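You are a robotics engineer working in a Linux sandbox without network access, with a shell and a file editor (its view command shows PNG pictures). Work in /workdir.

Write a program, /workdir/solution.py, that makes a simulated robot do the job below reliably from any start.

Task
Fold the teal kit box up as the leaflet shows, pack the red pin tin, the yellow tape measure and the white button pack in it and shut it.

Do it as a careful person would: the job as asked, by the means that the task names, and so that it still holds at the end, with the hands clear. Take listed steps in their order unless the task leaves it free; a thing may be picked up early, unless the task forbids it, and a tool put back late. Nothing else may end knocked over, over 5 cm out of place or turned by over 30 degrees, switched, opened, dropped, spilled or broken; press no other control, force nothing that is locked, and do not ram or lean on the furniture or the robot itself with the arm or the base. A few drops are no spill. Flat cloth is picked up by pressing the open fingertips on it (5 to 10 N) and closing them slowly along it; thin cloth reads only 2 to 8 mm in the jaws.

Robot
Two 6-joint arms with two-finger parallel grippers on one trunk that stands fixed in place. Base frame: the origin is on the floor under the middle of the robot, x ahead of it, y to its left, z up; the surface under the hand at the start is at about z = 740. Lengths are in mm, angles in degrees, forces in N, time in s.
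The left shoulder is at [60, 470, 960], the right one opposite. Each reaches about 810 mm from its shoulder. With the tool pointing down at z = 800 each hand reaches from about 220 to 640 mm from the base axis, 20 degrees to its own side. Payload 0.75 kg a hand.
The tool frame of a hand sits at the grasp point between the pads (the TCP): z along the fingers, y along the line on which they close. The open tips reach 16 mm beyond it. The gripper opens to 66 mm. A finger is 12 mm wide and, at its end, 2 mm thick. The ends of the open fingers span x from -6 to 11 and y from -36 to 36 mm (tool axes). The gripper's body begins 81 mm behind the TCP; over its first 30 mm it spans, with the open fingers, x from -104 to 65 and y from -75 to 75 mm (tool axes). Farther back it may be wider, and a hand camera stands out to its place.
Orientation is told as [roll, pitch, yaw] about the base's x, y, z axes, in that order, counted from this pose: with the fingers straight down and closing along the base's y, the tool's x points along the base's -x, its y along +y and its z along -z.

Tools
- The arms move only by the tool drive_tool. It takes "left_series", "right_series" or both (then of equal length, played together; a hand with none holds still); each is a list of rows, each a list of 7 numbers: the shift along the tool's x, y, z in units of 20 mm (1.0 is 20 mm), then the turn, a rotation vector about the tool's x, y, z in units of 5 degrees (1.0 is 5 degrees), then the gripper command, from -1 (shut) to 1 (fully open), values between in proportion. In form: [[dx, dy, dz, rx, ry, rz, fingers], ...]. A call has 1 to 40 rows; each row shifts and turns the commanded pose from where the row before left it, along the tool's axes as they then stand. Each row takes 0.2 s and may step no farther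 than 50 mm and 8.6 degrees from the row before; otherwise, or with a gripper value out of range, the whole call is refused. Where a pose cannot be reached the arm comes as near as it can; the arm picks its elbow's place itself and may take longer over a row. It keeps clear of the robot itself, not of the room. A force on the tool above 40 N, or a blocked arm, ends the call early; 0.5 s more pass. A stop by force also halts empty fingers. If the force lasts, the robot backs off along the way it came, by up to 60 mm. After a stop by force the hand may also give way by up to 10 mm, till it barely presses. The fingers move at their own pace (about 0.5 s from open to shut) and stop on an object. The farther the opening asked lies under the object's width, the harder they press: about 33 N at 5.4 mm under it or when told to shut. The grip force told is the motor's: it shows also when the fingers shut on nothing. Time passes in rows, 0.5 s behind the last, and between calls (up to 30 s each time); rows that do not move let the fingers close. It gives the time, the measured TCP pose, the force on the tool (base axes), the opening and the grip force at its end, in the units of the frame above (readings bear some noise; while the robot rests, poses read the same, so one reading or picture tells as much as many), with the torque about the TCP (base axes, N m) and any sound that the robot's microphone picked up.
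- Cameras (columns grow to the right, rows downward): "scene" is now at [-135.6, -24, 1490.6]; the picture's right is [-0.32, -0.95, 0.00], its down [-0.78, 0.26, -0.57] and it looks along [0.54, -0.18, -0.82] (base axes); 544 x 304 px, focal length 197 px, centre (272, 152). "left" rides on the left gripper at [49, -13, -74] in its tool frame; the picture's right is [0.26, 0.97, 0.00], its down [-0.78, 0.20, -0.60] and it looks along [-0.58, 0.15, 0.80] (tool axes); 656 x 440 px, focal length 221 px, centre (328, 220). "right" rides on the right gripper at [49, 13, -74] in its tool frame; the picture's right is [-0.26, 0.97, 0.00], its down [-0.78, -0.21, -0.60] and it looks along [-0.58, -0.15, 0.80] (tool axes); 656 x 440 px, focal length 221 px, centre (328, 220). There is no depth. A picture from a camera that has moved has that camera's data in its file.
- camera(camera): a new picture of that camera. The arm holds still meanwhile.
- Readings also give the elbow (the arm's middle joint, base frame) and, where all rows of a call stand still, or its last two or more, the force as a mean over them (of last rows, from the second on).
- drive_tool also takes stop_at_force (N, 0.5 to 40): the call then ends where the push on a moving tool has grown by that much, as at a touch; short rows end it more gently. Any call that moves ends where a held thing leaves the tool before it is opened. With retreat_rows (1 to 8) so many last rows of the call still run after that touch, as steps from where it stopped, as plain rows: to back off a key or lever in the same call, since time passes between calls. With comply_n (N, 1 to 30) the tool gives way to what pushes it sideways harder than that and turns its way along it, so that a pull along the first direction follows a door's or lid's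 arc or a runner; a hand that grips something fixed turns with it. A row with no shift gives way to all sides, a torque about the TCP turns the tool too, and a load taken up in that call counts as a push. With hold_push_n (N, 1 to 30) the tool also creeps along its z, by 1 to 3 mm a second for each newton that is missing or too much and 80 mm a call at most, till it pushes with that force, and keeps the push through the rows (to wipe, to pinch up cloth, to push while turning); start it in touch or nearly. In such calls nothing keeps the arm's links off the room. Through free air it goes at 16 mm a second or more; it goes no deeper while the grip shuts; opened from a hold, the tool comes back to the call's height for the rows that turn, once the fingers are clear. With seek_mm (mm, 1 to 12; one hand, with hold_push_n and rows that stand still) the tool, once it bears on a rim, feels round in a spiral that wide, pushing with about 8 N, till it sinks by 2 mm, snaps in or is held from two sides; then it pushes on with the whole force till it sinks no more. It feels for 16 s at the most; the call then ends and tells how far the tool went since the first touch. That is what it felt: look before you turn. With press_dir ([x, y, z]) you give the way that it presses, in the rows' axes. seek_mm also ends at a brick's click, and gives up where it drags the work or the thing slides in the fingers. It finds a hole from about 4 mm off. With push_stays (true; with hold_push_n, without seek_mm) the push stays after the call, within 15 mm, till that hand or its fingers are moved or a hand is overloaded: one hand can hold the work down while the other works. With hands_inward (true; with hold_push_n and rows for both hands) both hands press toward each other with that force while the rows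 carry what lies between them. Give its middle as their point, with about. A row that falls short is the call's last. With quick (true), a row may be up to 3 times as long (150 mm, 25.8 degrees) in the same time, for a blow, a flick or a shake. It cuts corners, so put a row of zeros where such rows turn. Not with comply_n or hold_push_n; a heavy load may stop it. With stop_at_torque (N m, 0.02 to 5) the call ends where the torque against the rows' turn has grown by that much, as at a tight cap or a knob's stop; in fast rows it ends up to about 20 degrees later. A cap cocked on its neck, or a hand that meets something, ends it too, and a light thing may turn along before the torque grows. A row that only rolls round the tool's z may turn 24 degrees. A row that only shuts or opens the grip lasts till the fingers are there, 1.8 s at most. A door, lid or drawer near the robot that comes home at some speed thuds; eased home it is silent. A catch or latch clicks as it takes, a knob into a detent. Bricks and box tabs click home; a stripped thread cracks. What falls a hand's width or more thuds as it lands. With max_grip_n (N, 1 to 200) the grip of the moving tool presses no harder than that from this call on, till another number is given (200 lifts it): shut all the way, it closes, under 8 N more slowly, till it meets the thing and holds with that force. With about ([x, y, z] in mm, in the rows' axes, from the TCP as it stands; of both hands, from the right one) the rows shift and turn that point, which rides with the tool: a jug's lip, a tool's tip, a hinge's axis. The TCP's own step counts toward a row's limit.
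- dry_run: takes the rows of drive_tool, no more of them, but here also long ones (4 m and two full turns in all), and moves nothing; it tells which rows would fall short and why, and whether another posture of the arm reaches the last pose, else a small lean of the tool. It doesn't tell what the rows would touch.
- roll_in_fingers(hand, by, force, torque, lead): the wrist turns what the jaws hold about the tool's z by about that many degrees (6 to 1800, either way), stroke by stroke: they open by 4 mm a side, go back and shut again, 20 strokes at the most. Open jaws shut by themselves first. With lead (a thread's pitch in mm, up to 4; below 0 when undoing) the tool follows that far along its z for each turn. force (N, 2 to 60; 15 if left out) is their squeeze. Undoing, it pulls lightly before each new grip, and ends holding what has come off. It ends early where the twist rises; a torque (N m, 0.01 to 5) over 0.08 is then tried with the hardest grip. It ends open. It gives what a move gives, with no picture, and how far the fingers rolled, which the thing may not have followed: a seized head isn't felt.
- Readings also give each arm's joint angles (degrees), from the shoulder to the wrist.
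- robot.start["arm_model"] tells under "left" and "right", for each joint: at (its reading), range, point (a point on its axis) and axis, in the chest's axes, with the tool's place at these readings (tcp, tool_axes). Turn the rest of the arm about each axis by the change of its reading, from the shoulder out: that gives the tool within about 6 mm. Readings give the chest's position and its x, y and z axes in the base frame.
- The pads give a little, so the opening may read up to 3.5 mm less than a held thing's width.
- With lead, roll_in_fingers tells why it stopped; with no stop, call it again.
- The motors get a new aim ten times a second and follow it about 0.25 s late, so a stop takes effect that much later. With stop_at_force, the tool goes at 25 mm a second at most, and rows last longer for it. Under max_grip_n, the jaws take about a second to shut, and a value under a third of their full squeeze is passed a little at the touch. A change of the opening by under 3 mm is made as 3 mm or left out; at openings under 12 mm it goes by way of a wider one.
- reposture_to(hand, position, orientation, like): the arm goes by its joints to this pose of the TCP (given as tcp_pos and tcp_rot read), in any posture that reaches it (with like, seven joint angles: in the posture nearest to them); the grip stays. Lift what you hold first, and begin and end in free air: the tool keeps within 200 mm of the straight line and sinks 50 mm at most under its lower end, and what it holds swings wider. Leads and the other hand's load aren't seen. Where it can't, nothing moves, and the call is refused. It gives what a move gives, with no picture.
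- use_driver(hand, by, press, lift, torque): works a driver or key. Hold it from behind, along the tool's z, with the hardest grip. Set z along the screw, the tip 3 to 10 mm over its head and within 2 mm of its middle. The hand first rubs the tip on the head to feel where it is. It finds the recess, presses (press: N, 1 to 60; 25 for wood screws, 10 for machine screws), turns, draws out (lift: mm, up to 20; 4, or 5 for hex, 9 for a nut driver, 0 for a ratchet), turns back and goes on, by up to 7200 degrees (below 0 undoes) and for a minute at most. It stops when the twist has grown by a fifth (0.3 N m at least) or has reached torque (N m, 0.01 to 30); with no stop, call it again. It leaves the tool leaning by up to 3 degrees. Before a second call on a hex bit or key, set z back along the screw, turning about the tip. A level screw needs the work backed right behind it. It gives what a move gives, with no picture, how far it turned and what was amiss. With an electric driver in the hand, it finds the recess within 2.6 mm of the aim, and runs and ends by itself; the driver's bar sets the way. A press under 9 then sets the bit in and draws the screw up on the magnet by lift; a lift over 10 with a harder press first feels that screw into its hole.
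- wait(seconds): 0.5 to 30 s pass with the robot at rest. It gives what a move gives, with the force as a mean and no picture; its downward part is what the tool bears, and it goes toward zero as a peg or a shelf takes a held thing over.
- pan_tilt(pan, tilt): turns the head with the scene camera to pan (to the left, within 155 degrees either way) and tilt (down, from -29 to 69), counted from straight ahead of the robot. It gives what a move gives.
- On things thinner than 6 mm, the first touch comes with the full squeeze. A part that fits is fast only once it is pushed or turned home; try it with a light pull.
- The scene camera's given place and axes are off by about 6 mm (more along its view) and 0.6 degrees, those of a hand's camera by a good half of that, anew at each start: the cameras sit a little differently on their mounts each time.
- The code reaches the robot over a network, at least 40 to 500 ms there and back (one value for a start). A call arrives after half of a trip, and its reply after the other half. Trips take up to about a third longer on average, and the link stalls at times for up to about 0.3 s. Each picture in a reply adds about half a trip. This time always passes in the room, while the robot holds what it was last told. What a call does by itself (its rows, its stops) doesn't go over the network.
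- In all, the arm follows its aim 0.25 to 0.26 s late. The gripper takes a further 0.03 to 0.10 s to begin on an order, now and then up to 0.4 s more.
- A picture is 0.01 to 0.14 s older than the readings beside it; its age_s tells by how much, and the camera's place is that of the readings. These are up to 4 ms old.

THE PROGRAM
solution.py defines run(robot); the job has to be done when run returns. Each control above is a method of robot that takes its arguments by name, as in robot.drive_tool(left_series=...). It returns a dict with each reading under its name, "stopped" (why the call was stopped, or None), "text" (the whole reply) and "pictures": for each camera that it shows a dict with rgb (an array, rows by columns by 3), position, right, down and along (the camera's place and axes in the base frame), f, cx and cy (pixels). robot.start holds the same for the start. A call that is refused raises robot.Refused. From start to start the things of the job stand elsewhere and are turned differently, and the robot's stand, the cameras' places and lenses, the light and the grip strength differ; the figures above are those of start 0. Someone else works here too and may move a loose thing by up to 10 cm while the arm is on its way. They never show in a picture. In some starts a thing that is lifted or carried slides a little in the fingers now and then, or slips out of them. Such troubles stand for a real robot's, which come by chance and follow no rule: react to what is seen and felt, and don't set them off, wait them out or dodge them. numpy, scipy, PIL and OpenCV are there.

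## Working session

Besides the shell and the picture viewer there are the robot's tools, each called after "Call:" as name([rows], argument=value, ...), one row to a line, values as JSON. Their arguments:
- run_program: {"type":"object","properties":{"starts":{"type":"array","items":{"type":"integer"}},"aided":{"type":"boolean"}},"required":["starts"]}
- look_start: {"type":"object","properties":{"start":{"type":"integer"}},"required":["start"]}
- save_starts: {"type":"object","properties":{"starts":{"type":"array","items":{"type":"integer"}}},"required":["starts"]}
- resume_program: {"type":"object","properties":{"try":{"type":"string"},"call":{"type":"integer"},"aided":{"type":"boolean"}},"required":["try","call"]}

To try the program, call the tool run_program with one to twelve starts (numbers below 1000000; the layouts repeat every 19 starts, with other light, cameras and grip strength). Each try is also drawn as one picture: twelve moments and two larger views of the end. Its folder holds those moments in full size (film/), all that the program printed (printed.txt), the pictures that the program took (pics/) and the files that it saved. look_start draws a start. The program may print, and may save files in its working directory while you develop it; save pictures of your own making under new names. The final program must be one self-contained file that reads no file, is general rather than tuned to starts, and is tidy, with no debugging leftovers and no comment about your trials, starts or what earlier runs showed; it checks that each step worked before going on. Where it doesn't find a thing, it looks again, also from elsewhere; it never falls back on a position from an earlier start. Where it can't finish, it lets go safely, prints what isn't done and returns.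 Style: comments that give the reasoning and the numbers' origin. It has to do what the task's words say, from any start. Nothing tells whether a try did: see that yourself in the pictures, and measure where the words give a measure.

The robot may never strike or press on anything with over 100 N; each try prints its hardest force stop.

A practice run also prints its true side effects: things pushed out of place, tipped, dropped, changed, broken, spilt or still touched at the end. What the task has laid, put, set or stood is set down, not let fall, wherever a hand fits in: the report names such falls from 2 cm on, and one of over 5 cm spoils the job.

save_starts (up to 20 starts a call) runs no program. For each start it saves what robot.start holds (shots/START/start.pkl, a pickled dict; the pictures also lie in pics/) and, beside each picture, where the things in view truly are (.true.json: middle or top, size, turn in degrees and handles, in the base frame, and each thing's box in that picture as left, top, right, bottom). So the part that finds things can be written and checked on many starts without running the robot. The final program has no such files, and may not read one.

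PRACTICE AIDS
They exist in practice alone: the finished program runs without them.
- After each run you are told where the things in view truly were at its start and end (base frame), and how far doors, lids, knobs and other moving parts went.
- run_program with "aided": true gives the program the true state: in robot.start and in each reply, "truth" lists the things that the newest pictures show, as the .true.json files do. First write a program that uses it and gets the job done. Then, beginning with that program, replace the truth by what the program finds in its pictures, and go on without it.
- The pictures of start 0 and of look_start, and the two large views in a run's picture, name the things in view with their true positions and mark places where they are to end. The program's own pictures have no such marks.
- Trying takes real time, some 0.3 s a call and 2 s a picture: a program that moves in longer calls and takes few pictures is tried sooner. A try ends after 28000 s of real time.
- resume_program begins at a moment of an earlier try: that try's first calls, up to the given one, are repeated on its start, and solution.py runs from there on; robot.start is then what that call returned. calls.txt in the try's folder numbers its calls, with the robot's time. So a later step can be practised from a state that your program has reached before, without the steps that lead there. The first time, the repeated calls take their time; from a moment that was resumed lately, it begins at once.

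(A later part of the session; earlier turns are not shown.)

```bash
cd /workdir/dev; cat src/f_stroke.py
```

```text
# ---------------------------------------------------------------------------------------------
# Folding a flap with one hand. One fingertip pins the card just inside the crease, the other takes
# the flap's edge, and the hand leans over about the first; so the blank is not pushed about.
# ---------------------------------------------------------------------------------------------
# A crease that was bent to an angle springs back to SET_SHARE of what lay beyond SET_FROM degrees.
SET_SHARE, SET_FROM = 0.6, 14.0
# A crease's spring (N mm for each degree and each mm of its length).
CREASE_STIFFNESS = 0.047
# At a greater lean the rail of the fingers would come down on the card.
MOST_LEAN = 50.0
# Under this angle a flap's rim sticks to the finger that presses on it (friction 0.7); above, it slides.
STICKING = 33.0
# A fingertip sinks into what it presses on by 1 mm for 17 N. With the outer tip so much lower than the inner
# one (mm), it bears two thirds of the load, and so reaches down to the very bottom of a flat flap's rim.
DIP = 3.5
# For each flap: where along its crease it may be taken, the heading of a hand that closes across it, and its span.
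GRIPS = {'far': ((0, 55, -55), -90, 51), 'near': ((0, 55, -55), -90, 51),
         'far wing': ((-205, -240), -90, 43), 'near wing': ((205, 240), -90, 43), 'tuck': ((0, 40, -40), 0, 44)}


def set_after(bend):
    return SET_SHARE * (bend - SET_FROM)


def crease_moment(name, now, bend):
    """What it takes (N mm) to bend a crease that rests at one angle to another."""
    panel = PANELS[name]
    return CREASE_STIFFNESS * np.ptp(panel.outline @ panel.axis[:2]) * max(bend - max(now, set_after(bend)), 0)


class Stroke:
    """One stroke on a flap, at a place along its crease."""

    def __init__(self, box, name, along):
        panel, (_, heading, self.span) = PANELS[name], GRIPS[name]
        self.name, self.set = name, max(box[name], 0.0)
        self.outward, self.axis = box.R @ panel.outward, box.R @ panel.axis
        self.crease = box.at(*(panel.crease + along * panel.axis)[:2], CARD)
        self.upright = aim(box['yaw'] + heading, 90)
        if self.set < STICKING:
            # The open jaws have to span the inner tip's inset and the flap, with some mm to spare.
            self.inset = min(62 - self.span * cos(self.set), 15)
            self.opening = self.inset + self.span * cos(self.set) + 3.5
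        else:
            # The outer tip has to come down beyond the flap's edge, which is less sure when it is raised.
            beyond = self.span * cos(self.set) + 4 + 4 * sin(self.set)
            self.inset = min(FULL_OPENING - beyond, 42)
            self.opening = min(self.inset + beyond + 1, FULL_OPENING)
        # A new crease takes 4 N at the rim, and a fingertip holds on a rim with 0.3 of the squeeze.
        self.squeeze = np.interp(self.set, [2, 10], [VARIANT['G'], 8])
        self.lean = np.interp(self.inset, [26, 42], [MOST_LEAN, 42])
        self.hover = self.pose(-3, self.opening, 0).but(opening=FULL_OPENING).free(80)

    def pose(self, lean, opening, press, bend=0.0, drag=0.0, outer=0.0):
        """The inner tip is on the card, and the hand drags away from the flap with so many N. The outer tip
        bears a share of the press."""
        turn = rot(self.axis, lean)
        half = turn @ self.outward * opening / 2
        # As the flap leans over, the outer tip's push passes ever nearer to the inner tip.
        moment = crease_moment(self.name, self.set, bend) * np.clip(1 + self.inset * cos(bend) / 40, 0, 1)
        return Pose(self.crease - self.inset * self.outward + half, turn @ self.upright, opening,
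                    -press * Z - drag * self.outward, np.cross(half, press * Z) * (1 - 2 * outer) + self.axis * moment)

    def pinned_at(self, pose):
        """Takes the crease to lie by the inner tip of a pose; the blank moves with that tip."""
        self.crease = self.crease + (pose.finger(-self.outward) + self.inset * self.outward - self.crease) * [1, 1, 0]

    def opening_for(self, lean, bend):
        """The opening at which the outer finger holds the flap at an angle, by its face or else by its tip."""
        crease = vec(self.inset * cos(lean) - CARD / 2 * sin(lean), -self.inset * sin(lean) - CARD / 2 * cos(lean))
        along = vec(cos(bend - lean), sin(bend - lean))
        root = crease + CARD / 2 * vec(along[1], -along[0])
        edge = root + self.span * along
        tip = root + along * min(self.span, -root[1] / max(along[1], 0.01))
        return max(edge[0] - 0.1 * edge[1], tip[0])

    def holding(self, lean, bend, press, drag=0.0, under=0.0, outer=0.0):
        """The jaws hold the flap at an angle, and are asked for so many mm less than that takes."""
        opening = self.opening_for(lean, bend)
        return self.pose(lean, opening, press, bend, drag, outer).but(opening=opening - under)

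    def carried(self, lean):
        """The flap's angle at a lean, while its edge sticks to the finger where it was caught."""
        sine = (self.span * sin(self.set) + self.inset * sin(lean)) / self.span
        return max(self.set, lean + min(np.degrees(np.arcsin(min(sine, 1))), 60))


def strokes_on(name):
    """The step of folding a flap: the strokes that it takes from here on, at any place along the crease."""
    def step(box):
        points = raised(box, [part for part, panel in PANELS.items() if name in (part, panel.parent)])
        for hand in HANDS if name in ('far', 'near') else ('left',):
            for along in GRIPS[name][0]:
                now, last = Stroke(box, name, along), Stroke(box.but({name: max(box[name], 70)}), name, along)
                poses = [now.hover, now.pose(-3, now.opening, 20, outer=0.5), now.holding(now.lean, now.carried(now.lean), 16),
                         last.holding(last.lean, 140, 14)]
                yield Way((hand, along), {hand: poses}, clearance(poses, points))
    return step


class Folder(Placer):
    def set_astride(self, hand, stroke):
        """Sets the fingertips down on both sides of a flat flap. Gives the lean and the press, or None if it is stopped."""
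        body, arm = self.body, self.arms[hand]
        lean, press = -np.degrees(DIP / stroke.opening), 13
        for again in (False, True, True):
            if not body.move(hand, stroke.pose(lean, stroke.opening, press, outer=0.6), step=4):
                return None
            # The force that is read includes the joints' friction, and must stay well under the robot's stop at 40 N.
            press = np.clip(press + 28 - length(arm.force), 12, 22)
            lack = DIP - (arm.pose.finger(-stroke.outward) - arm.pose.finger(stroke.outward))[2]
            if again and abs(lack) < 0.4:
                break
            lean -= np.clip(1.3 * lack, -1.2, 1.2)
        return lean, press

    def catch_rim(self, hand, stroke):
        """The inner tip pulls the rim against the outer finger. Gives the press that it then has, or None if that fails."""
        body, arm = self.body, self.arms[hand]
        if stroke.set > 8:
            press = 13
            body.move(hand, stroke.pose(0, stroke.opening, press), step=4)
            catch = [stroke.holding(0, stroke.set, press, 2, under) for under in (-2, 0, 2, 5, 8, 11, 11, 11)]
        else:
            astride = self.set_astride(hand, stroke)
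            if astride is None:
                return None
            lean, press = astride
            catch = [stroke.holding(lean + more, stroke.set, press, 3, under, outer) for more, under, outer in
                     ((0.6, 0, 0.3), (0.6, 3, 0.3), (0, 3, 0.6), (0, 6, 0.6), (0, 13, 0.6), (0.7, 13, 0.4), (1.5, 13, 0.15), (2.2, 13, 0), (3, 13, 0))]
        if not body.play({hand: catch}, max_grip_n=stroke.squeeze) or body.reply[hand + '_gripper_force'] < 2:
            return None
        stroke.inset = np.clip(stroke.inset + arm.opening + 1 - stroke.opening_for(0, stroke.set), 3, 22)
        stroke.pinned_at(arm.pose)
        return press

    def lean_over(self, hand, stroke, press):
        """The jaws squeeze the rim so hard that friction lifts it as the hand leans; hardest and slowest till a new crease
        has given, at about 20 degrees. Gives the lean that is reached and whether the rim came along."""
        stages = [(stroke.squeeze, np.arange(2, 28, 2.5)), (7, (30, 35, 40, 45, 50))]
        for squeeze, leans in stages if stroke.set < 8 else [(stroke.squeeze, (2, 6, 11, 16, 21, 26, 32, 38, 44, 50))]:
            path = [stroke.holding(a, stroke.carried(a), press - max(a - 25, 0) / 5, 3, 8) for a in leans]
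            if not self.body.play({hand: path}, max_grip_n=squeeze) or self.body.reply[hand + '_gripper_force'] < 1.5:
                return leans[-1], False
        return leans[-1], True

    def lift(self, name, hand, along):
        """Raises a flap from the table. Each lean leaves it higher, so the next catches its rim further up on the finger."""
        body, arm, stroke = self.body, self.arms[hand], Stroke(self.box, name, along)
        start = stroke.pose(-3, stroke.opening, 0)
        body.fly(hand, start.free(10 + stroke.span * sin(stroke.set)), within=1.8)
        body.move(hand, start, step=4)
        press = self.catch_rim(hand, stroke)
        if press:
            lean, caught = self.lean_over(hand, stroke, press)
            # A leaning fingertip bites into the card. So it stays where it is till the hand is upright again.
            stroke.pinned_at(arm.pose)
            body.move(hand, stroke.pose(lean * 0.6, arm.opening + 3 * caught, 6), stroke.pose(0, arm.opening + 9 * caught, 3), step=20)
            if caught:
                self.box = self.box.but({name: set_after(stroke.carried(lean))})
        here = arm.pose.but(opening=arm.goal.opening)
        body.move(hand, here, here.free(8), here.but(opening=FULL_OPENING).free(16), step=6)
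        body.fly(hand, stroke.hover)
        self.observe(hand)

    def stroke(self, name, hand, along, bend, squeeze, press):
        """Takes a flap that stands steeply enough to slide on the finger, and bends it far over."""
        body, stroke = self.body, Stroke(self.box, name, along)
        lean, reached, start = stroke.lean, stroke.carried(stroke.lean), stroke.pose(-2, stroke.opening, 0)
        body.fly(hand, start.free(stroke.span * sin(stroke.set) + 12), within=1.5)
        body.fly(hand, start.free(10), step=10, within=2.5)
        body.move(hand, start, stroke.pose(0, stroke.opening, 16), step=4)
        path = [stroke.holding(a, stroke.carried(a), 16 - a / 25) for a in np.linspace(0, lean, 11)]
        body.move(hand, *path, step=16, max_grip_n=18)
        folding = [stroke.holding(lean, a, np.interp(a, [125, 160], [14, press])) for a in np.arange(bend, min(reached, bend - 1), -6)[::-1]]
        body.play({hand: body.path(hand, folding, 10) + folding[-1:] * 3}, max_grip_n=squeeze)
        wide = np.minimum(stroke.opening_for(lean, reached) + vec(0, 6, 14), FULL_OPENING)
        body.move(hand, stroke.pose(lean, wide[0], 5), stroke.pose(lean - 22, wide[1], 6), stroke.pose(lean - 32, wide[2], 0),
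                  stroke.pose(8, stroke.opening, 0).free(8), step=12)
        body.fly(hand, stroke.hover)
        self.box = self.box.but({name: max(stroke.set, min(set_after(bend), 85))})
        self.observe(hand)

    def lift_flap(self, name, later):
        for _ in range(14):
            if self.box[name] >= STICKING:
                return
            self.lift(name, *self.get_ready(strokes_on(name), later))
        if self.box[name] < STICKING:
            raise Failed(f'the {name} flap does not come off the table')

    def fold(self, name, wanted, enough, bend, squeeze, press, later):
        """Strokes a flap till it rests at the wanted angle; a lesser one is enough once it gains no more."""
        gain = np.inf
        for _ in range(5):
            self.lift_flap(name, later)
            before = self.box[name]
            if before >= wanted or before >= enough and gain < 2.5:
                return
            self.stroke(name, *self.get_ready(strokes_on(name), later), bend, squeeze, press)
            gain = self.box[name] - before
        if self.box[name] < enough:
            raise Failed(f'the {name} flap does not stay folded')
```

```bash
cd /workdir/dev; cat src/g_tray.py
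```

```text
# ---------------------------------------------------------------------------------------------
# The ears and the front wall: one hand holds the floor down while the other folds.
# ---------------------------------------------------------------------------------------------
# An ear that was bent so far rests at about 77 degrees, and the wall pushes it the rest of the way.
EAR_BEND = {'front': 155.0, 'back': 143.0}
# The slope of the hand that goes under the front flap; at a lesser one its rail would meet the things on the board.
WEDGE, FLATTEST = 48.0, 33.0
# The top of the front wall is bent so far beforehand; a little further, the flap would meet the hand that holds the wall.
TOP_BEND = 118.0


def holding(box, hand, v, elevation, push, spin=0):
    """A hand that comes along the blank from its own side and presses on the middle line of the floor."""
    return touching(box.at(0, v, CARD), aim(box['yaw'] - 90 * SIDE[hand], elevation, spin), box.R @ push)


def ear_bend(name):
    return EAR_BEND[name.split()[1]]


def ear_hands(name):
    """The hand that pushes an ear, and the one that holds the floor."""
    return HANDS if 'back' in name else HANDS[::-1]


def ear_poses(box, name, angles, elevation):
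    """The open hand straddles an ear's end, and the tip of its outer finger takes the ear round. It pushes
    low down and far out: a push at the rim would fold the side, on which the ear hangs, instead."""
    panel, lever, poses = PANELS[name], 47.0, []
    s, t = np.sign(panel.outline[0])
    for angle in angles:
        bent = box.but({name: angle, panel.parent: np.interp(angle, [30, 90], [box[panel.parent], 87])})
        R = aim(box['yaw'] - 90 * t + s * t * np.interp(angle, [60, 135], [0, 35]), elevation)
        finger, upper = R[:, 1] * np.sign(R[:, 1] @ box.R[:, 0] * s), R[:, 0] * np.sign(R[2, 0])
        tip = bent.at(s * np.interp(angle, [0, 60, 140], [107, 113, 102]), t * (EAR_CREASE + lever), 0, name) - 4.7 * upper
        opening = np.interp(angle, [15, 90], [40, 16])
        push = bent.inward(name) * crease_moment(name, box[name], angle) / lever - Z * np.interp(angle, [60, 100], [0, 2])
        poses.append(Pose(tip - finger * opening / 2, R, opening, push))
    return poses


def ear_step(name):
    def step(box):
        pusher, holder = ear_hands(name)
        # Planned for upright sides, also while they still lie flat.
        box = box.but({side: max(box[side], 80) for side in ('far', 'near')})
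        points = raised(box, [name, PANELS[name].parent])
        for elevation in (55, 63):
            poses = ear_poses(box, name, (min(box[name], 60) - 15, 60, 100, ear_bend(name)), elevation)
            for steep in (50, 62):
                hold = holding(box, holder, 45 * SIDE[holder], steep, -17 * Z)
                yield Way((elevation, hold), {pusher: [poses[0].free(65), *poses], holder: [hold.free(70), hold]},
                          min(clearance(poses, points), clearance([hold], raised(box))) + 6)
    return step


def front_angle(box):
    return box['front'] + box['top'] + box['inner']


def on_flap(box, elevation, finger, tip, opening, push):
    """The right hand comes along the blank and closes in its direction. The tip of its upper finger (1) or
    of its lower one (-1) is at a point."""
    R = aim(box['yaw'] + 90, elevation, -90)
    half = R[:, 1] * np.sign(R[:, 1] @ box.R[:, 1]) * finger * opening / 2
    return Pose(tip - half, R, opening, push, np.cross(half, push))


def bent_front(box, front, top, inner):
    return box.but(front=front, top=top, inner=inner)


def front_view(box):
    """Where the right hand waits and looks while it works on the front."""
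    return Pose(box.at(0, -175, 125), aim(box['yaw'] + 90, 58, -90), FULL_OPENING)


def floor_hold(box):
    """The left hand holding the floor down. It leans toward the front, against the push that the other hand gives."""
    return holding(box, 'left', 60, 44, vec(0, -1.5, -18))


def with_ears(box):
    """The box as it will be once its sides and ears are folded."""
    return box.but({side: max(box[side], 80) for side in ('far', 'near')}).but({ear: max(box[ear], 70) for ear in EARS})


def wall_hold(box):
    """The left hand reaching through between the ears, and holding the front wall flat on the table."""
    return holding(box, 'left', -102, 46, vec(0, -1.5, -20))


def wedge_pose(box):
    """The lower fingertip of the right hand under the rim of the front flap, as that lies while the front wall is flat."""
    rim = box.but(front=0).at(0, INNER_END, 0, 'inner')
    tip = rim + 12 * box.R[:, 1] + Z * (max(rim[2] - 16, TABLE + 2.5) - rim[2])
    return on_flap(box, WEDGE, -1, tip, 36, 0 * Z)


def raising_pose(box, front, top, force):
    """The lower fingertip pushing on the inner wall. Of the creases that are free, the one farthest away gives."""
    bent = bent_front(box, front, top, box['inner'] + 2 * force)
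    return on_flap(box, WEDGE, -1, bent.at(0, INNER_END + 13, 0, 'inner'), 36, force * bent.inward('inner'))


def creasing_pose(box, top, force):
    """The shut right hand pushing the flap over, beside the left hand's fingers."""
    bent = bent_front(box, 0, top, box['inner'] + 2 * force)
    return touching(bent.at(-36, INNER_CREASE - 27, 0, 'inner'), aim(box['yaw'] + 90, 42, -90), force * bent.inward('inner'), Z)


def crease_step(box):
    box = with_ears(box)
    floor, wall, wedge = floor_hold(box), wall_hold(box), wedge_pose(box)
    right = [front_view(box), wedge.shifted(-26 * Y), raising_pose(box, 0, 66, 3), creasing_pose(box, TOP_BEND, 4)]
    for elevation in (80, 65):
        for side, s in (('far', 1), ('near', -1)):
            pinch = Pose(box.at(s * (HALF_WIDTH + 28), 0, CARD / 2, side), aim(box['yaw'] - 90, elevation), 28)
            way = Way(pinch, {'left': [pinch.free(70), floor, wall], 'right': right},
                      min(clearance([pinch], raised(box, [side])), clearance([floor], raised(box))) + 6)
            way.poses['left'].append(pinch)
            yield way


def rolling_pose(box, front, top, inner, radius, push, lean):
    """The upper fingertip on the inner wall, so many mm from its crease, and the lower one on the front wall. The fingers'
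    faces part by 6 degrees each, so the hand goes beyond the upright to lay the lower one flat on the wall."""
    bent, V = bent_front(box, front, top, inner), box.R[:, 1]
    tip, wall = bent.at(0, INNER_CREASE - radius, 0, 'inner'), bent.inward('front')
    across = tip - bent.at(0, -HALF_DEPTH - 36, 0, 'front')
    elevation = np.clip(angle_of(across @ V, across[2]), FLATTEST, 95)
    opening = across @ wall / ((sin(elevation) * V + cos(elevation) * Z) @ wall)
    pose = on_flap(box, elevation, 1, tip, np.clip(opening, 9, FULL_OPENING), box.R @ vec(0, *push))
    return pose.but(R=pose.R @ rot(Y, -lean))


def standing_pose(box, front, force):
    """The lower finger under the top of the front wall; the flap passes between the open jaws."""
    bent, slope = box.but(front=front), max(front, FLATTEST + 5)
    corner = bent.at(0, TOP_CREASE, 0, 'front')
    tip = corner + box.R @ vec(0, cos(slope), -sin(slope)) * min(12, (corner[2] - TABLE - 2) / sin(slope))
    return on_flap(box, np.interp(front, [55, 85], [FLATTEST + 5, FLATTEST]), -1, tip, FULL_OPENING, force * bent.inward('front'))


def rolling_poses(box, lean):
    """The jaws roll the top and the inner wall over the ears. The front wall has to stand first: an inner wall that
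    came down on the ears before would drag them inward and then jam on them. For the same reason the flap is let up
    once, after it has pushed the ears level. In the end the upper tip is at the wall's very rim, since the tabs rub
    hard on the floor before they reach their slots."""
    bend = box['top'] + box['inner']
    rolling = [rolling_pose(box, front, top, inner, radius, (2, -down), lean) for front, top, inner, radius, down in (
        (86, 58, 2, 27, 0.3), (88, 70, 3, 31, 1), (89, 82, 4, 34, 2), (90, 90, 7, 36, 4), (88, 68, 3, 35, 0), (89, 84, 5, 37, 2),
        (90, 90, 16, 38, 6), (90, 86, 36, 39, 6), (90, 86, 52, 40, 5), (90, 88, 62, 43, 6), (90, 90, 65, 46, 7))
        if top + inner > bend + 3 or inner > 50]
    standing = [standing_pose(box, front, 2.6) for front in np.linspace(box['front'], 88, 5)]
    return [standing[0].free().shifted(-75 * standing[0].R[:, 2]), standing[0].free(), *standing[1:], *rolling]


def roll_step(box):
    box = with_ears(box)
    if box['top'] + box['inner'] < 45:
        box = bent_front(box, 10, 55, 0)
    hold, points = floor_hold(box), raised(bent_front(box, 90, 90, 90), ['front', 'top', 'inner', *EARS])
    for lean in (0, 8, 16, 22):
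        poses = rolling_poses(box, lean)
        yield Way(lean, {'left': [hold.free(70), hold], 'right': [front_view(box), poses[1], poses[5], poses[-4], poses[-1]]},
                  min(clearance([hold], raised(box)), clearance(poses[-1:], points)) + 6)


def on_ridge(box, push):
    """The right hand lying on the top of the front wall, which a fingertip would slip off."""
    R = aim(box['yaw'] + 90, FLATTEST)
    return Pose(box.at(0, -72, WALL + CARD + 0.5) + 14 * R[:, 2] + 10.4 * R[:, 0] * np.sign(R[2, 0]), R, 0, box.R @ vec(0, *push))


class Tray(Folder):
    def push_ear(self, name, elevation, hold):
        body, box, (pusher, holder) = self.body, self.box, ear_hands(name)
        poses = ear_poses(box, name, np.linspace(box[name] - 15, ear_bend(name), 25), elevation)
        self.press(holder, hold.placed(box.placing))
        body.fly(pusher, poses[0], step=12, within=2)
        body.follow(pusher, poses[1:], every=4, limit=(12, 10))
        # The way back stays low, so that the finger does not lift the ear and tip the side.
        low = self.arms[pusher].goal.p[2]
        back = [pose.free(low - pose.p[2]) for pose in ear_poses(box, name, np.linspace(ear_bend(name), 50, 6), elevation)]
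        body.move(pusher, *back, back[-1].free(30), step=10)
        body.fly(pusher, back[-1].free(85))
        self.let_go(holder)
        self.box = box.but({name: set_after(ear_bend(name))})
        self.observe(pusher, holder)

    def fold_ear(self, name, later):
        for _ in range(4):
            if self.box[name] > 60:
                return
            self.push_ear(name, *self.get_ready(ear_step(name), later))
        if self.box[name] < 50:
            raise Failed(f'the {name} does not stay folded')

    def get_under_front(self, pinch):
        """The flat flap offers no hold. So the left hand tips the blank up by a side, and the right puts a finger under it."""
        body, box, V = self.body, self.box, self.box.R[:, 1]
        wedge, pinch = wedge_pose(box), pinch.placed(box.placing)
        body.fly('right', wedge.shifted(-34 * V).free(30), wedge.shifted(-26 * V), within=2)
        if box.at(0, INNER_END, 0, 'inner')[2] > TABLE + 16:
            body.fly('right', wedge, step=8, within=2.5)
            return
        shut = pinch.but(opening=0)
        body.fly('left', pinch.free(32), pinch, step=12)
        body.play({'left': [shut] * 6}, max_grip_n=12)
        body.move('left', shut.free(42), step=10)
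        body.fly('right', wedge, step=8, within=2.5)
        body.move('left', shut.free(3), pinch.free(3), pinch.free(4), pinch.free(50), step=8)

    def crease_front(self, pinch):
        """Breaks the front wall's crease, and bends the first crease of its top far over. Of the top's two creases, the one
        that has been bent further stays the softer. It has to be the first: a top that lags leaves the tabs too high."""
        body, box, V = self.body, self.box, self.box.R[:, 1]
        self.get_under_front(pinch)
        if box['front'] < 8:
            self.press('left', floor_hold(box))
            body.follow('right', [raising_pose(box, a, box['top'] + 4, 1.6) for a in np.linspace(8, 56, 6)], every=3, limit=(5, 6), step=8)
            body.move('right', raising_pose(box, 35, box['top'], 0), raising_pose(box, 15, box['top'], 0), wedge_pose(box), step=14)
            self.let_go('left', 45)
        wall = wall_hold(box)
        body.fly('left', wall.free(70), wall.free(22), within=2)
        body.move('left', wall.free(), wall, step=4)
        body.follow('right', [raising_pose(box, 0, a, 3) for a in np.linspace(box['top'] + 8, 66, 6)], every=3, limit=(5, 6), step=7)
        back = [raising_pose(box, 0, a, 0) for a in (50, 34)]
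        clear = creasing_pose(box, 36, 0).shifted(-32 * V)
        body.move('right', *back, back[-1].shifted(-30 * V), clear, clear, step=12)
        body.follow('right', [creasing_pose(box, a, 4) for a in np.linspace(50, TOP_BEND, 8)], every=2, limit=(10, 8), step=8)
        body.move('right', *[creasing_pose(box, a, 0) for a in (100, 75, 55)], creasing_pose(box, 55, 0).shifted(-25 * V), step=12)
        self.box = bent_front(box, 10, 55, box['inner'])

    def roll_front(self, lean):
        body, arm, V, poses = self.body, self.arms['right'], self.box.R[:, 1], rolling_poses(self.box, lean)
        body.fly('right', poses[0], step=16, within=2.5)
        body.fly('right', poses[1].shifted(-14 * poses[1].R[:, 2]), step=10, within=2)
        rolled = body.follow('right', poses[1:], limit=(6, 9), step=6, max_grip_n=20)
        for _ in range(3):
            if rolled and arm.pose.p[2] > poses[-1].p[2] + 1.5:
                rolled = body.follow('right', poses[-1:] * 2, limit=(6, 12))
        if rolled:
            # The jaws shut about the outer finger, with hardly a push downward, which would only add to the tabs' friction.
            here = poses[-1].but(p=arm.pose.p, push=2 * V - 3 * Z)
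            shut = here.shifted((9 - arm.opening) / 2 * V).but(opening=0)
            body.play({'right': [here] * 3 + [here.toward(shut, share) for share in np.linspace(0.1, 1, 10)] + [shut] * 2}, max_grip_n=200)
        closed = arm.opening < 12
        arm.ahead, here = np.zeros(3), arm.pose.but(opening=arm.goal.opening)
        body.move('right', here, here.but(opening=20), here.but(opening=44), step=6)
        body.move('right', here.but(opening=56).free(65), step=10)
        self.box = bent_front(self.box, 90, 76, 103) if closed else bent_front(self.box, 52, 55, 40)

    def press_ridge(self):
        """The tabs stand over their slots, and a push on the wall's top sends them home."""
        body, ridge = self.body, on_ridge(self.box, (0, 0))
        body.fly('right', ridge.free(30), ridge.free(10), within=2)
        for down in (8, 17, 24):
            if down < 20 or 'click' not in body.heard:
                body.move('right', on_ridge(self.box, (2, -down)), step=4)
        self.let_go('right')
        self.box = bent_front(self.box, 90, 90, 90)

    def lock_front(self):
        body, done = self.body, []
        body.heard = ''
        while 'click' not in body.heard or front_angle(self.box) < 255:
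            stage = 'crease' if self.box['top'] + self.box['inner'] < 45 else 'roll'
            if done.count(stage) > VARIANT['tries']:
                raise Failed('the front wall does not lock')
            done.append(stage)
            if stage == 'crease':
                self.crease_front(self.get_ready(crease_step, [roll_step]))
            else:
                lean = self.get_ready(roll_step)
                self.press('left', floor_hold(self.box))
                if front_angle(self.box) < 255 or done.count(stage) % 2 == 0:
                    self.roll_front(lean)
                    body.fly('right', front_view(self.box))
                    self.observe('right')
                if front_angle(self.box) >= 255:
                    self.press_ridge()
            body.fly('right', front_view(self.box))
            self.let_go('left', 70)
            self.observe(*HANDS)
```

```bash
cd /workdir/dev; cat src/h_lid.py src/i_pack.py src/j_job.py; cat r.py variant.py build.sh
```

```text
# ---------------------------------------------------------------------------------------------
# The back wall and the lid.
# ---------------------------------------------------------------------------------------------
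LIFTED = 58.0
# With the lid folded so far, the tuck flap's rim is 20 mm over the front wall. It clears that wall from 100 degrees on.
AJAR, TUCKED = 62.0, 112.0


def made_up(box):
    """The box as it will be once its front is locked and the lid's flaps are folded."""
    return box.but({name: max(box[name], 88) for name in ('far', 'near', 'front', 'top', 'inner', 'far wing', 'near wing')},
                   tuck=max(box['tuck'], 45))


def lifting_pose(box, wing, back, opening):
    """The left hand on a wing, by which it lifts the lid. It pulls outward as well, so that the lid's own crease stays straight."""
    bent, s = box.but(back=back), np.sign(PANELS[wing].outward[0])
    R = aim(box['yaw'] - 90, 62 + back + box['lid'])
    pull = (1.8 * bent.inward('back') + 2.5 * bent.frame('back')[1][:, 1]) * (back > box['back'])
    return Pose(bent.at(s * (WING_CREASE + 22), 195, CARD / 2, wing), R, opening, pull)


def lid_pose(box, back, lid, radius, force):
    """The shut left hand pushing on the lid from behind, so many mm from its crease."""
    bent = box.but(back=back, lid=lid)
    R = aim(box['yaw'] - 90, np.interp(back + lid, [40, 90, 160], [18, 32, 55]))
    return touching(bent.at(0, LID_CREASE + radius, 0, 'lid'), R, force * bent.inward('lid'), bent.inward('lid'))


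def behind_lid(box, radius):
    start = lid_pose(box, box['back'], box['lid'], radius, 0)
    return [start.shifted(60 * box.R[:, 1]), start.shifted(12 * box.R[:, 1])]


def closing_pose(box, back, lid, force, brace=0.0):
    """The upper fingertip of the left hand on the lid, and the lower one behind the back wall. That keeps the wall upright,
    which the wings need to pass the ears, and braces the box against a push from the front."""
    bent, V = box.but(back=back, lid=lid), box.R[:, 1]
    tip = bent.at(0, LID_CREASE + 48, 0, 'lid')
    across = tip - bent.at(0, HALF_DEPTH + 38, 0, 'back')
    # While the lid still overhangs, the hand lies flat and half shut, to fit in between it and the table.
    R = aim(box['yaw'] - 90, max(angle_of(-across @ V, across[2]), np.clip(back + lid - 27, 12, 24)), 90)
    opening = np.interp(back + lid, [55, 100], [14, length(across)])
    half, push = R[:, 1] * np.sign(R[:, 1] @ (Z - V)) * opening / 2, force * bent.inward('lid')
    return Pose(tip - half, R, opening, push - brace * V, np.cross(half, push + brace * V))


def closing_start(box):
    start = closing_pose(box, box['back'], box['lid'], 0)
    return [start.shifted(box.R @ vec(0, 75, 25)), start.shifted(16 * box.R[:, 1])]


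def tuck_pose(box, lid, tuck):
    """The shut right hand pushing on the tuck flap from the front."""
    bent, radius = box.but(back=90, lid=lid, tuck=tuck), 23
    force = min(crease_moment('tuck', box['tuck'], tuck), 180) / radius
    return Pose(bent.at(0, TUCK_CREASE + radius, 0, 'tuck') - 2 * bent.inward('tuck'), aim(box['yaw'] + 90, 45, -90), 0, force * bent.inward('tuck'))


def on_lid(box, down):
    return touching(box.at(0, -52, WALL + CARD), aim(box['yaw'] + 90, 50, -90), -down * Z)


def back_step(box):
    box = made_up(box)
    rest, upright = box.but(back=max(box['back'], set_after(LIFTED))), box.but(back=92)
    pushing = [*behind_lid(rest, 122), lid_pose(box, 92, 0, 122, 2)]
    for wing in ('far wing', 'near wing'):
        lifting = [lifting_pose(box, wing, box['back'], 28).free(70)] + [lifting_pose(box, wing, a, 0) for a in (0, LIFTED)]
        for v, elevation, spin in ((20, 56, -90), (8, 64, -90), (20, 56, 0), (-5, 76, -90), (-5, 70, 0)):
            hold = holding(box, 'right', v, elevation, -14 * Z, spin)
            yield Way((wing, hold), {'left': lifting * (box['back'] < 18) + pushing, 'right': [hold.free(80), hold]},
                      clearance([hold], raised(upright)) + 4)


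def shut_step(box):
    box = made_up(box)
    if box['back'] < 25:
        box = box.but(back=45, lid=10)
    left = [*closing_start(box), closing_pose(box, 90, 30, 4), closing_pose(box, 90, 88, 10)]
    right = [on_ridge(box, (0, 0)).free(50), on_ridge(box, (3, -14)), tuck_pose(box, AJAR, 40), tuck_pose(box, 77, 100)]
    yield Way((), {'left': left, 'right': right}, AMPLE)


class Lid(Tray):
    def lift_lid(self, wing):
        body, box = self.body, self.box
        start = lifting_pose(box, wing, box['back'], 28)
        body.fly('left', start.free(32), within=2)
        body.fly('left', start, step=10)
        body.play({'left': [start.but(opening=0)] * 6}, max_grip_n=14)
        body.follow('left', [lifting_pose(box, wing, a, 0) for a in np.linspace(box['back'], LIFTED, 9)[1:]], every=4, limit=(6, 6), step=12)
        down = [lifting_pose(box, wing, a, 0).free() for a in np.linspace(LIFTED, set_after(LIFTED), 4)]
        loose = down[-1].but(opening=30)
        body.move('left', *down, loose, loose, loose.shifted(-55 * loose.R[:, 2]), step=12)
        self.box = box.but(back=set_after(LIFTED))

    def raise_back(self, wing, hold):
        body = self.body
        self.press('right', hold.placed(self.box.placing))
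        if self.box['back'] < 18:
            self.lift_lid(wing)
            self.go('left', behind_lid(self.box, 122)[0])
            self.observe('left')
        box = self.box
        if box['back'] >= 18:
            angles = [(a, box['lid'] + 10) for a in np.linspace(box['back'], 90, 7)] + [(90, 22), (90, 32)]
            body.fly('left', behind_lid(box, 122)[1], within=3)
            body.follow('left', [lid_pose(box, a, lid, 122, a / 50) for a, lid in angles], every=3, step=12)
            self.box = box.but(back=set_after(90), lid=set_after(32))
            body.move('left', *[lid_pose(box, a, lid, 122, 0) for a, lid in np.linspace((90, 32), (40, 8), 6)],
                      behind_lid(self.box, 122)[0], step=16)
        self.let_go('right', 80)
        self.observe(*HANDS)

    def fold_back(self, later):
        for _ in range(4):
            if self.box['back'] > 28:
                return
            self.raise_back(*self.get_ready(back_step, later))
        if self.box['back'] < 25:
            raise Failed('the back wall does not stay up')

    def push_shut(self):
        body, box, V, (left, right) = self.body, self.box, self.box.R[:, 1], self.arms.values()
        self.press('right', on_ridge(box, (3, -14)))
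        body.fly('left', closing_start(box)[1], step=12, within=2.5)
        # The back wall has to stand before the wings come down, which is from 43 degrees of the lid on.
        rising = np.linspace((box['back'], box['lid'] + 6), (90, max(box['lid'] + 6, 30)), 6)
        body.follow('left', [closing_pose(box, back, lid, 2.5) for back, lid in rising], every=2, limit=(8, 8), step=9)
        body.follow('left', [closing_pose(box, 91, lid, 4, 1.5) for lid in (36, 42, 49, 56)], limit=(8, 8), step=6, max_grip_n=20)
        self.let_go('right', 6)
        body.follow('left', [closing_pose(box, 90, AJAR, 4)] * 2, limit=(8, 8))
        first = tuck_pose(box, AJAR, box['tuck'] - 35).free()
        body.fly('right', right.goal.shifted(-62 * V), first.shifted(vec(0, 0, 6) - 42 * V), first, step=12, within=2)
        body.look('right')

        def both(lid, tuck, force):
            """A step of both hands, each led on by what it lacks."""
            pusher = tuck_pose(box, lid, tuck)
            poses = {'left': closing_pose(box, 90, lid, force, 0.7 * pusher.push @ V), 'right': pusher}
            body.play({hand: body.path(hand, [pose.shifted(self.arms[hand].ahead)], 4) for hand, pose in poses.items()})
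            for hand, pose in poses.items():
                self.arms[hand].ahead = np.clip(self.arms[hand].ahead + 0.6 * (pose.p - self.arms[hand].pose.p), -9, 9)

        for tuck in (*np.linspace(box['tuck'], TUCKED, 5), TUCKED):
            both(AJAR, tuck, 3.5)
        for lid, tuck in ((66, 112), (70, 112), (73, 110), (76, 106), (77, 104)):
            both(lid, tuck, 5)
        body.look('right')
        body.follow('left', [closing_pose(box, 90, 80, 8)], limit=(8, 8))
        here = right.pose.but(opening=0)
        body.move('right', here.free(2).shifted(-8 * V), here.free(16).shifted(-32 * V), step=5)
        body.follow('left', [closing_pose(box, 90, lid, 9) for lid in (84, 88)], limit=(8, 8))
        body.fly('right', right.goal.free(30), on_lid(box, 0).free(36), step=12)
        body.look('right')
        for down in (0, 8, 17):
            body.move('right', on_lid(box, down), step=4)
        self.let_go('left', 4)
        body.fly('left', left.goal.but(opening=FULL_OPENING).shifted(box.R @ vec(0, 10, 25)), left.goal.shifted(box.R @ vec(0, 90, 80)), step=12)
        self.let_go('right', 10)
        body.fly('right', front_view(box))
        self.box = box.but(back=89, lid=91, tuck=89)
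        self.observe(*HANDS)

    def shut(self):
        for _ in range(2):
            self.get_ready(shut_step)
            self.push_shut()
            if self.box['back'] + self.box['lid'] > 170 and self.box['lid'] > 84:
                return
        raise Failed('the lid does not stay shut')


# ---------------------------------------------------------------------------------------------
# Packing.
# ---------------------------------------------------------------------------------------------
# Length, width and height (mm).
SIZES = {'red pin tin': (66, 44, 20), 'white button pack': (70, 46, 21), 'yellow tape measure': (50, 50, 19)}
# Where each may lie in the box, as (u, v, direction of its length). These leave room for the fingers
# beside it, and for the wings and the tuck flap along the walls.
SLOTS = {'red pin tin': ((-39, 25, 0), (-31, 26, 90)), 'white button pack': ((39, 25, 0), (31, 25, 90)),
         'yellow tape measure': ((0, -33, 90),)}


class Thing:
    """A thing to be packed: the middle of its underside, and the direction of its length."""

    def __init__(self, name, foot, yaw):
        self.name, self.foot, self.yaw = name, np.array(foot, float), yaw
        self.length, self.width, self.height = SIZES[name]

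    def grip(self, heading, tilt, opening, lean=0.0):
        """The hand across its width, tilted along its length and leaning sideways, the tips 4 mm over its foot."""
        R = rot(rot(Z, heading) @ X, lean) @ aim(heading, 90 - tilt)
        return Pose(self.foot + (10 + abs(lean) / 4) * Z + 6 * R[:, 2], R, opening)


class Packer(Lid):
    def best_pick(self, thing, tilt):
        """The margin and the pose with which the right hand takes a thing at a tilt."""
        turns = (0, 180) if thing.length > thing.width else (0, 45, 90, 135, 180, 225, 270, 315)
        picks = [(lean, thing.grip(thing.yaw + turn, tilt, FULL_OPENING, lean)) for lean in (0, 7, -7, 14, -14) for turn in turns]
        rated = [(min(AMPLE, *(self.margin('right', pose, False) for pose in (pick, pick.free(80)))) - abs(lean) / 2
                  - abs(self.arms['right'].joints(pick)[5]) / 100 + 1, pick) for lean, pick in picks]
        return max(rated, key=lambda pair: pair[0])

    def pack_step(self, name):
        def step(box):
            box = made_up(box).but(back=max(box['back'], 46))
            points, thing = raised(box), self.things[name]
            for tilt in (0, 12, -12, 25, -25):
                reach, pick = self.best_pick(thing, tilt)
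                for u, v, yaw in SLOTS[name]:
                    for turn in (0, 180):
                        put = Thing(name, box.at(u, v, CARD), yaw).grip(yaw + turn, tilt, thing.width + 7)
                        yield Way((pick, put), {'right': [put.free(85), put]}, min(reach, clearance([put], points) + 8))
        return step

    def pack(self, name, later):
        body, arm, step = self.body, self.arms['right'], self.pack_step(name)
        if self.choose(step)[0] < -10:
            raise Failed(f'the right hand cannot bring the {name} into the box')
        pick, put = self.choose(step)[1].settings
        self.go('right', pick.free(90))
        self.find_things()
        pick, put = self.choose(step)[1].settings
        thing, put = self.things[name], put.placed(self.box.placing)
        body.fly('right', pick.free(30), within=1.5)
        body.fly('right', pick, step=8, within=2.5)
        body.play({'right': [pick.but(opening=0)] * 8}, max_grip_n=12)
        body.fly('right', pick.but(opening=0).free(85), step=14)
        self.go('right', put.but(opening=0).free(85))
        body.look('right')
        body.fly('right', put.but(opening=0).free(55), within=1.5)
        body.fly('right', put.but(opening=0).free(8), step=8, within=1.5)
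        body.move('right', put.but(opening=0, push=-2 * Z), step=3)
        body.play({'right': [put] * 4})
        body.fly('right', put.free(20), put.free(95), step=10)
        self.observe('right')


# ---------------------------------------------------------------------------------------------
# The job.
# ---------------------------------------------------------------------------------------------
class Job(Packer):
    def survey(self):
        body = self.body
        views = [View(name, picture) for name, picture in body.robot.start['pictures'].items()]
        maps = sum(card_map(view, view.given) * (1 if view.name == 'scene' else 0.3) for view in views)
        _, box = search_blank(maps, np.arange(-60, 61, 3))
        body.fly('right', self.PARK['right'])
        views = []
        for hand, s in SIDE.items():
            x, y = box['x'], box['y'] + (60 if hand == 'left' else -30)
            for dx, dy, z, R in ((-20, 90, 900, aim(-90 * s, 90, 15 * s)), (-20, 20, 850, aim(-80 * s, 60, 90 * s)),
                                 (-40, 20, 870, aim(0, 105)), (10, 20, 850, aim(-60 * s, 55, -100 * s)),
                                 (-10, 60, 850, aim(-90 * s, 80))):
                pose = Pose((max(x + dx, 290), y + dy * s, z), R, FULL_OPENING)
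                while inside_range(self.arms[hand].joints(pose)) < 6 and abs(pose.p[1]) < 400:
                    pose = pose.shifted(vec(-5, 20 * s, 0))
                body.fly(hand, *self.arms[hand].swing(self.arms[hand].goal, pose)[1:], step=32)
                views.append(body.look(hand))
            body.fly(hand, *self.arms[hand].swing(self.arms[hand].goal, self.PARK[hand])[1:], step=32)
        body.look('right')
        views.append(body.look('scene'))
        cals, body.scene_error, self.box, misses = calibrate(views, box)
        for hand, arm in self.arms.items():
            arm.cal = cals[hand]
            arm.goal = arm.pose
        return misses

    def fold_sides(self):
        self.fold('far', 80, 76, *VARIANT['side'], [strokes_on('near')])
        self.fold('near', 80, 76, *VARIANT['side'], [ear_step(EARS[0])])

    def fold_ears(self):
        for i, name in enumerate(EARS):
            self.fold_ear(name, [*map(ear_step, EARS[i + 1:]), crease_step, roll_step])

    def fold_flaps(self):
        later = [strokes_on('near wing'), strokes_on('tuck')]
        self.fold('far wing', 89, 86, 165, 24, 14, later)
        self.fold('near wing', 89, 86, 165, 24, 14, later[1:])
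        self.fold('tuck', *VARIANT['tuck'], 24, 14, [])

    def stand_back(self):
        self.find_things()
        steps = [back_step, *map(self.pack_step, SIZES), shut_step]
        if min(self.choose(step)[0] for step in steps) < 3:
            self.slide(self.best_placing(steps[0], steps[1:]))
        self.fold_back(steps[1:])

    def pack_all(self):
        self.park('left')
        for name in SIZES:
            self.pack(name, [])
def run(robot):
    try: job = begin(robot)
    except Exception as e: log(traceback.format_exc()); pickle.dump(PICS, open('pics.pkl', 'wb')); return print('survey failed', repr(e))
    stages(job)
VARIANT = dict(side=(170, 200, 20), tries=2, tuck=(48, 42, 115), limit=1650, wall=7400, G=16)
#!/bin/bash
cd /workdir/dev; cat src/*.py "$@" > ../solution.py; python3 -m py_compile ../solution.py
```

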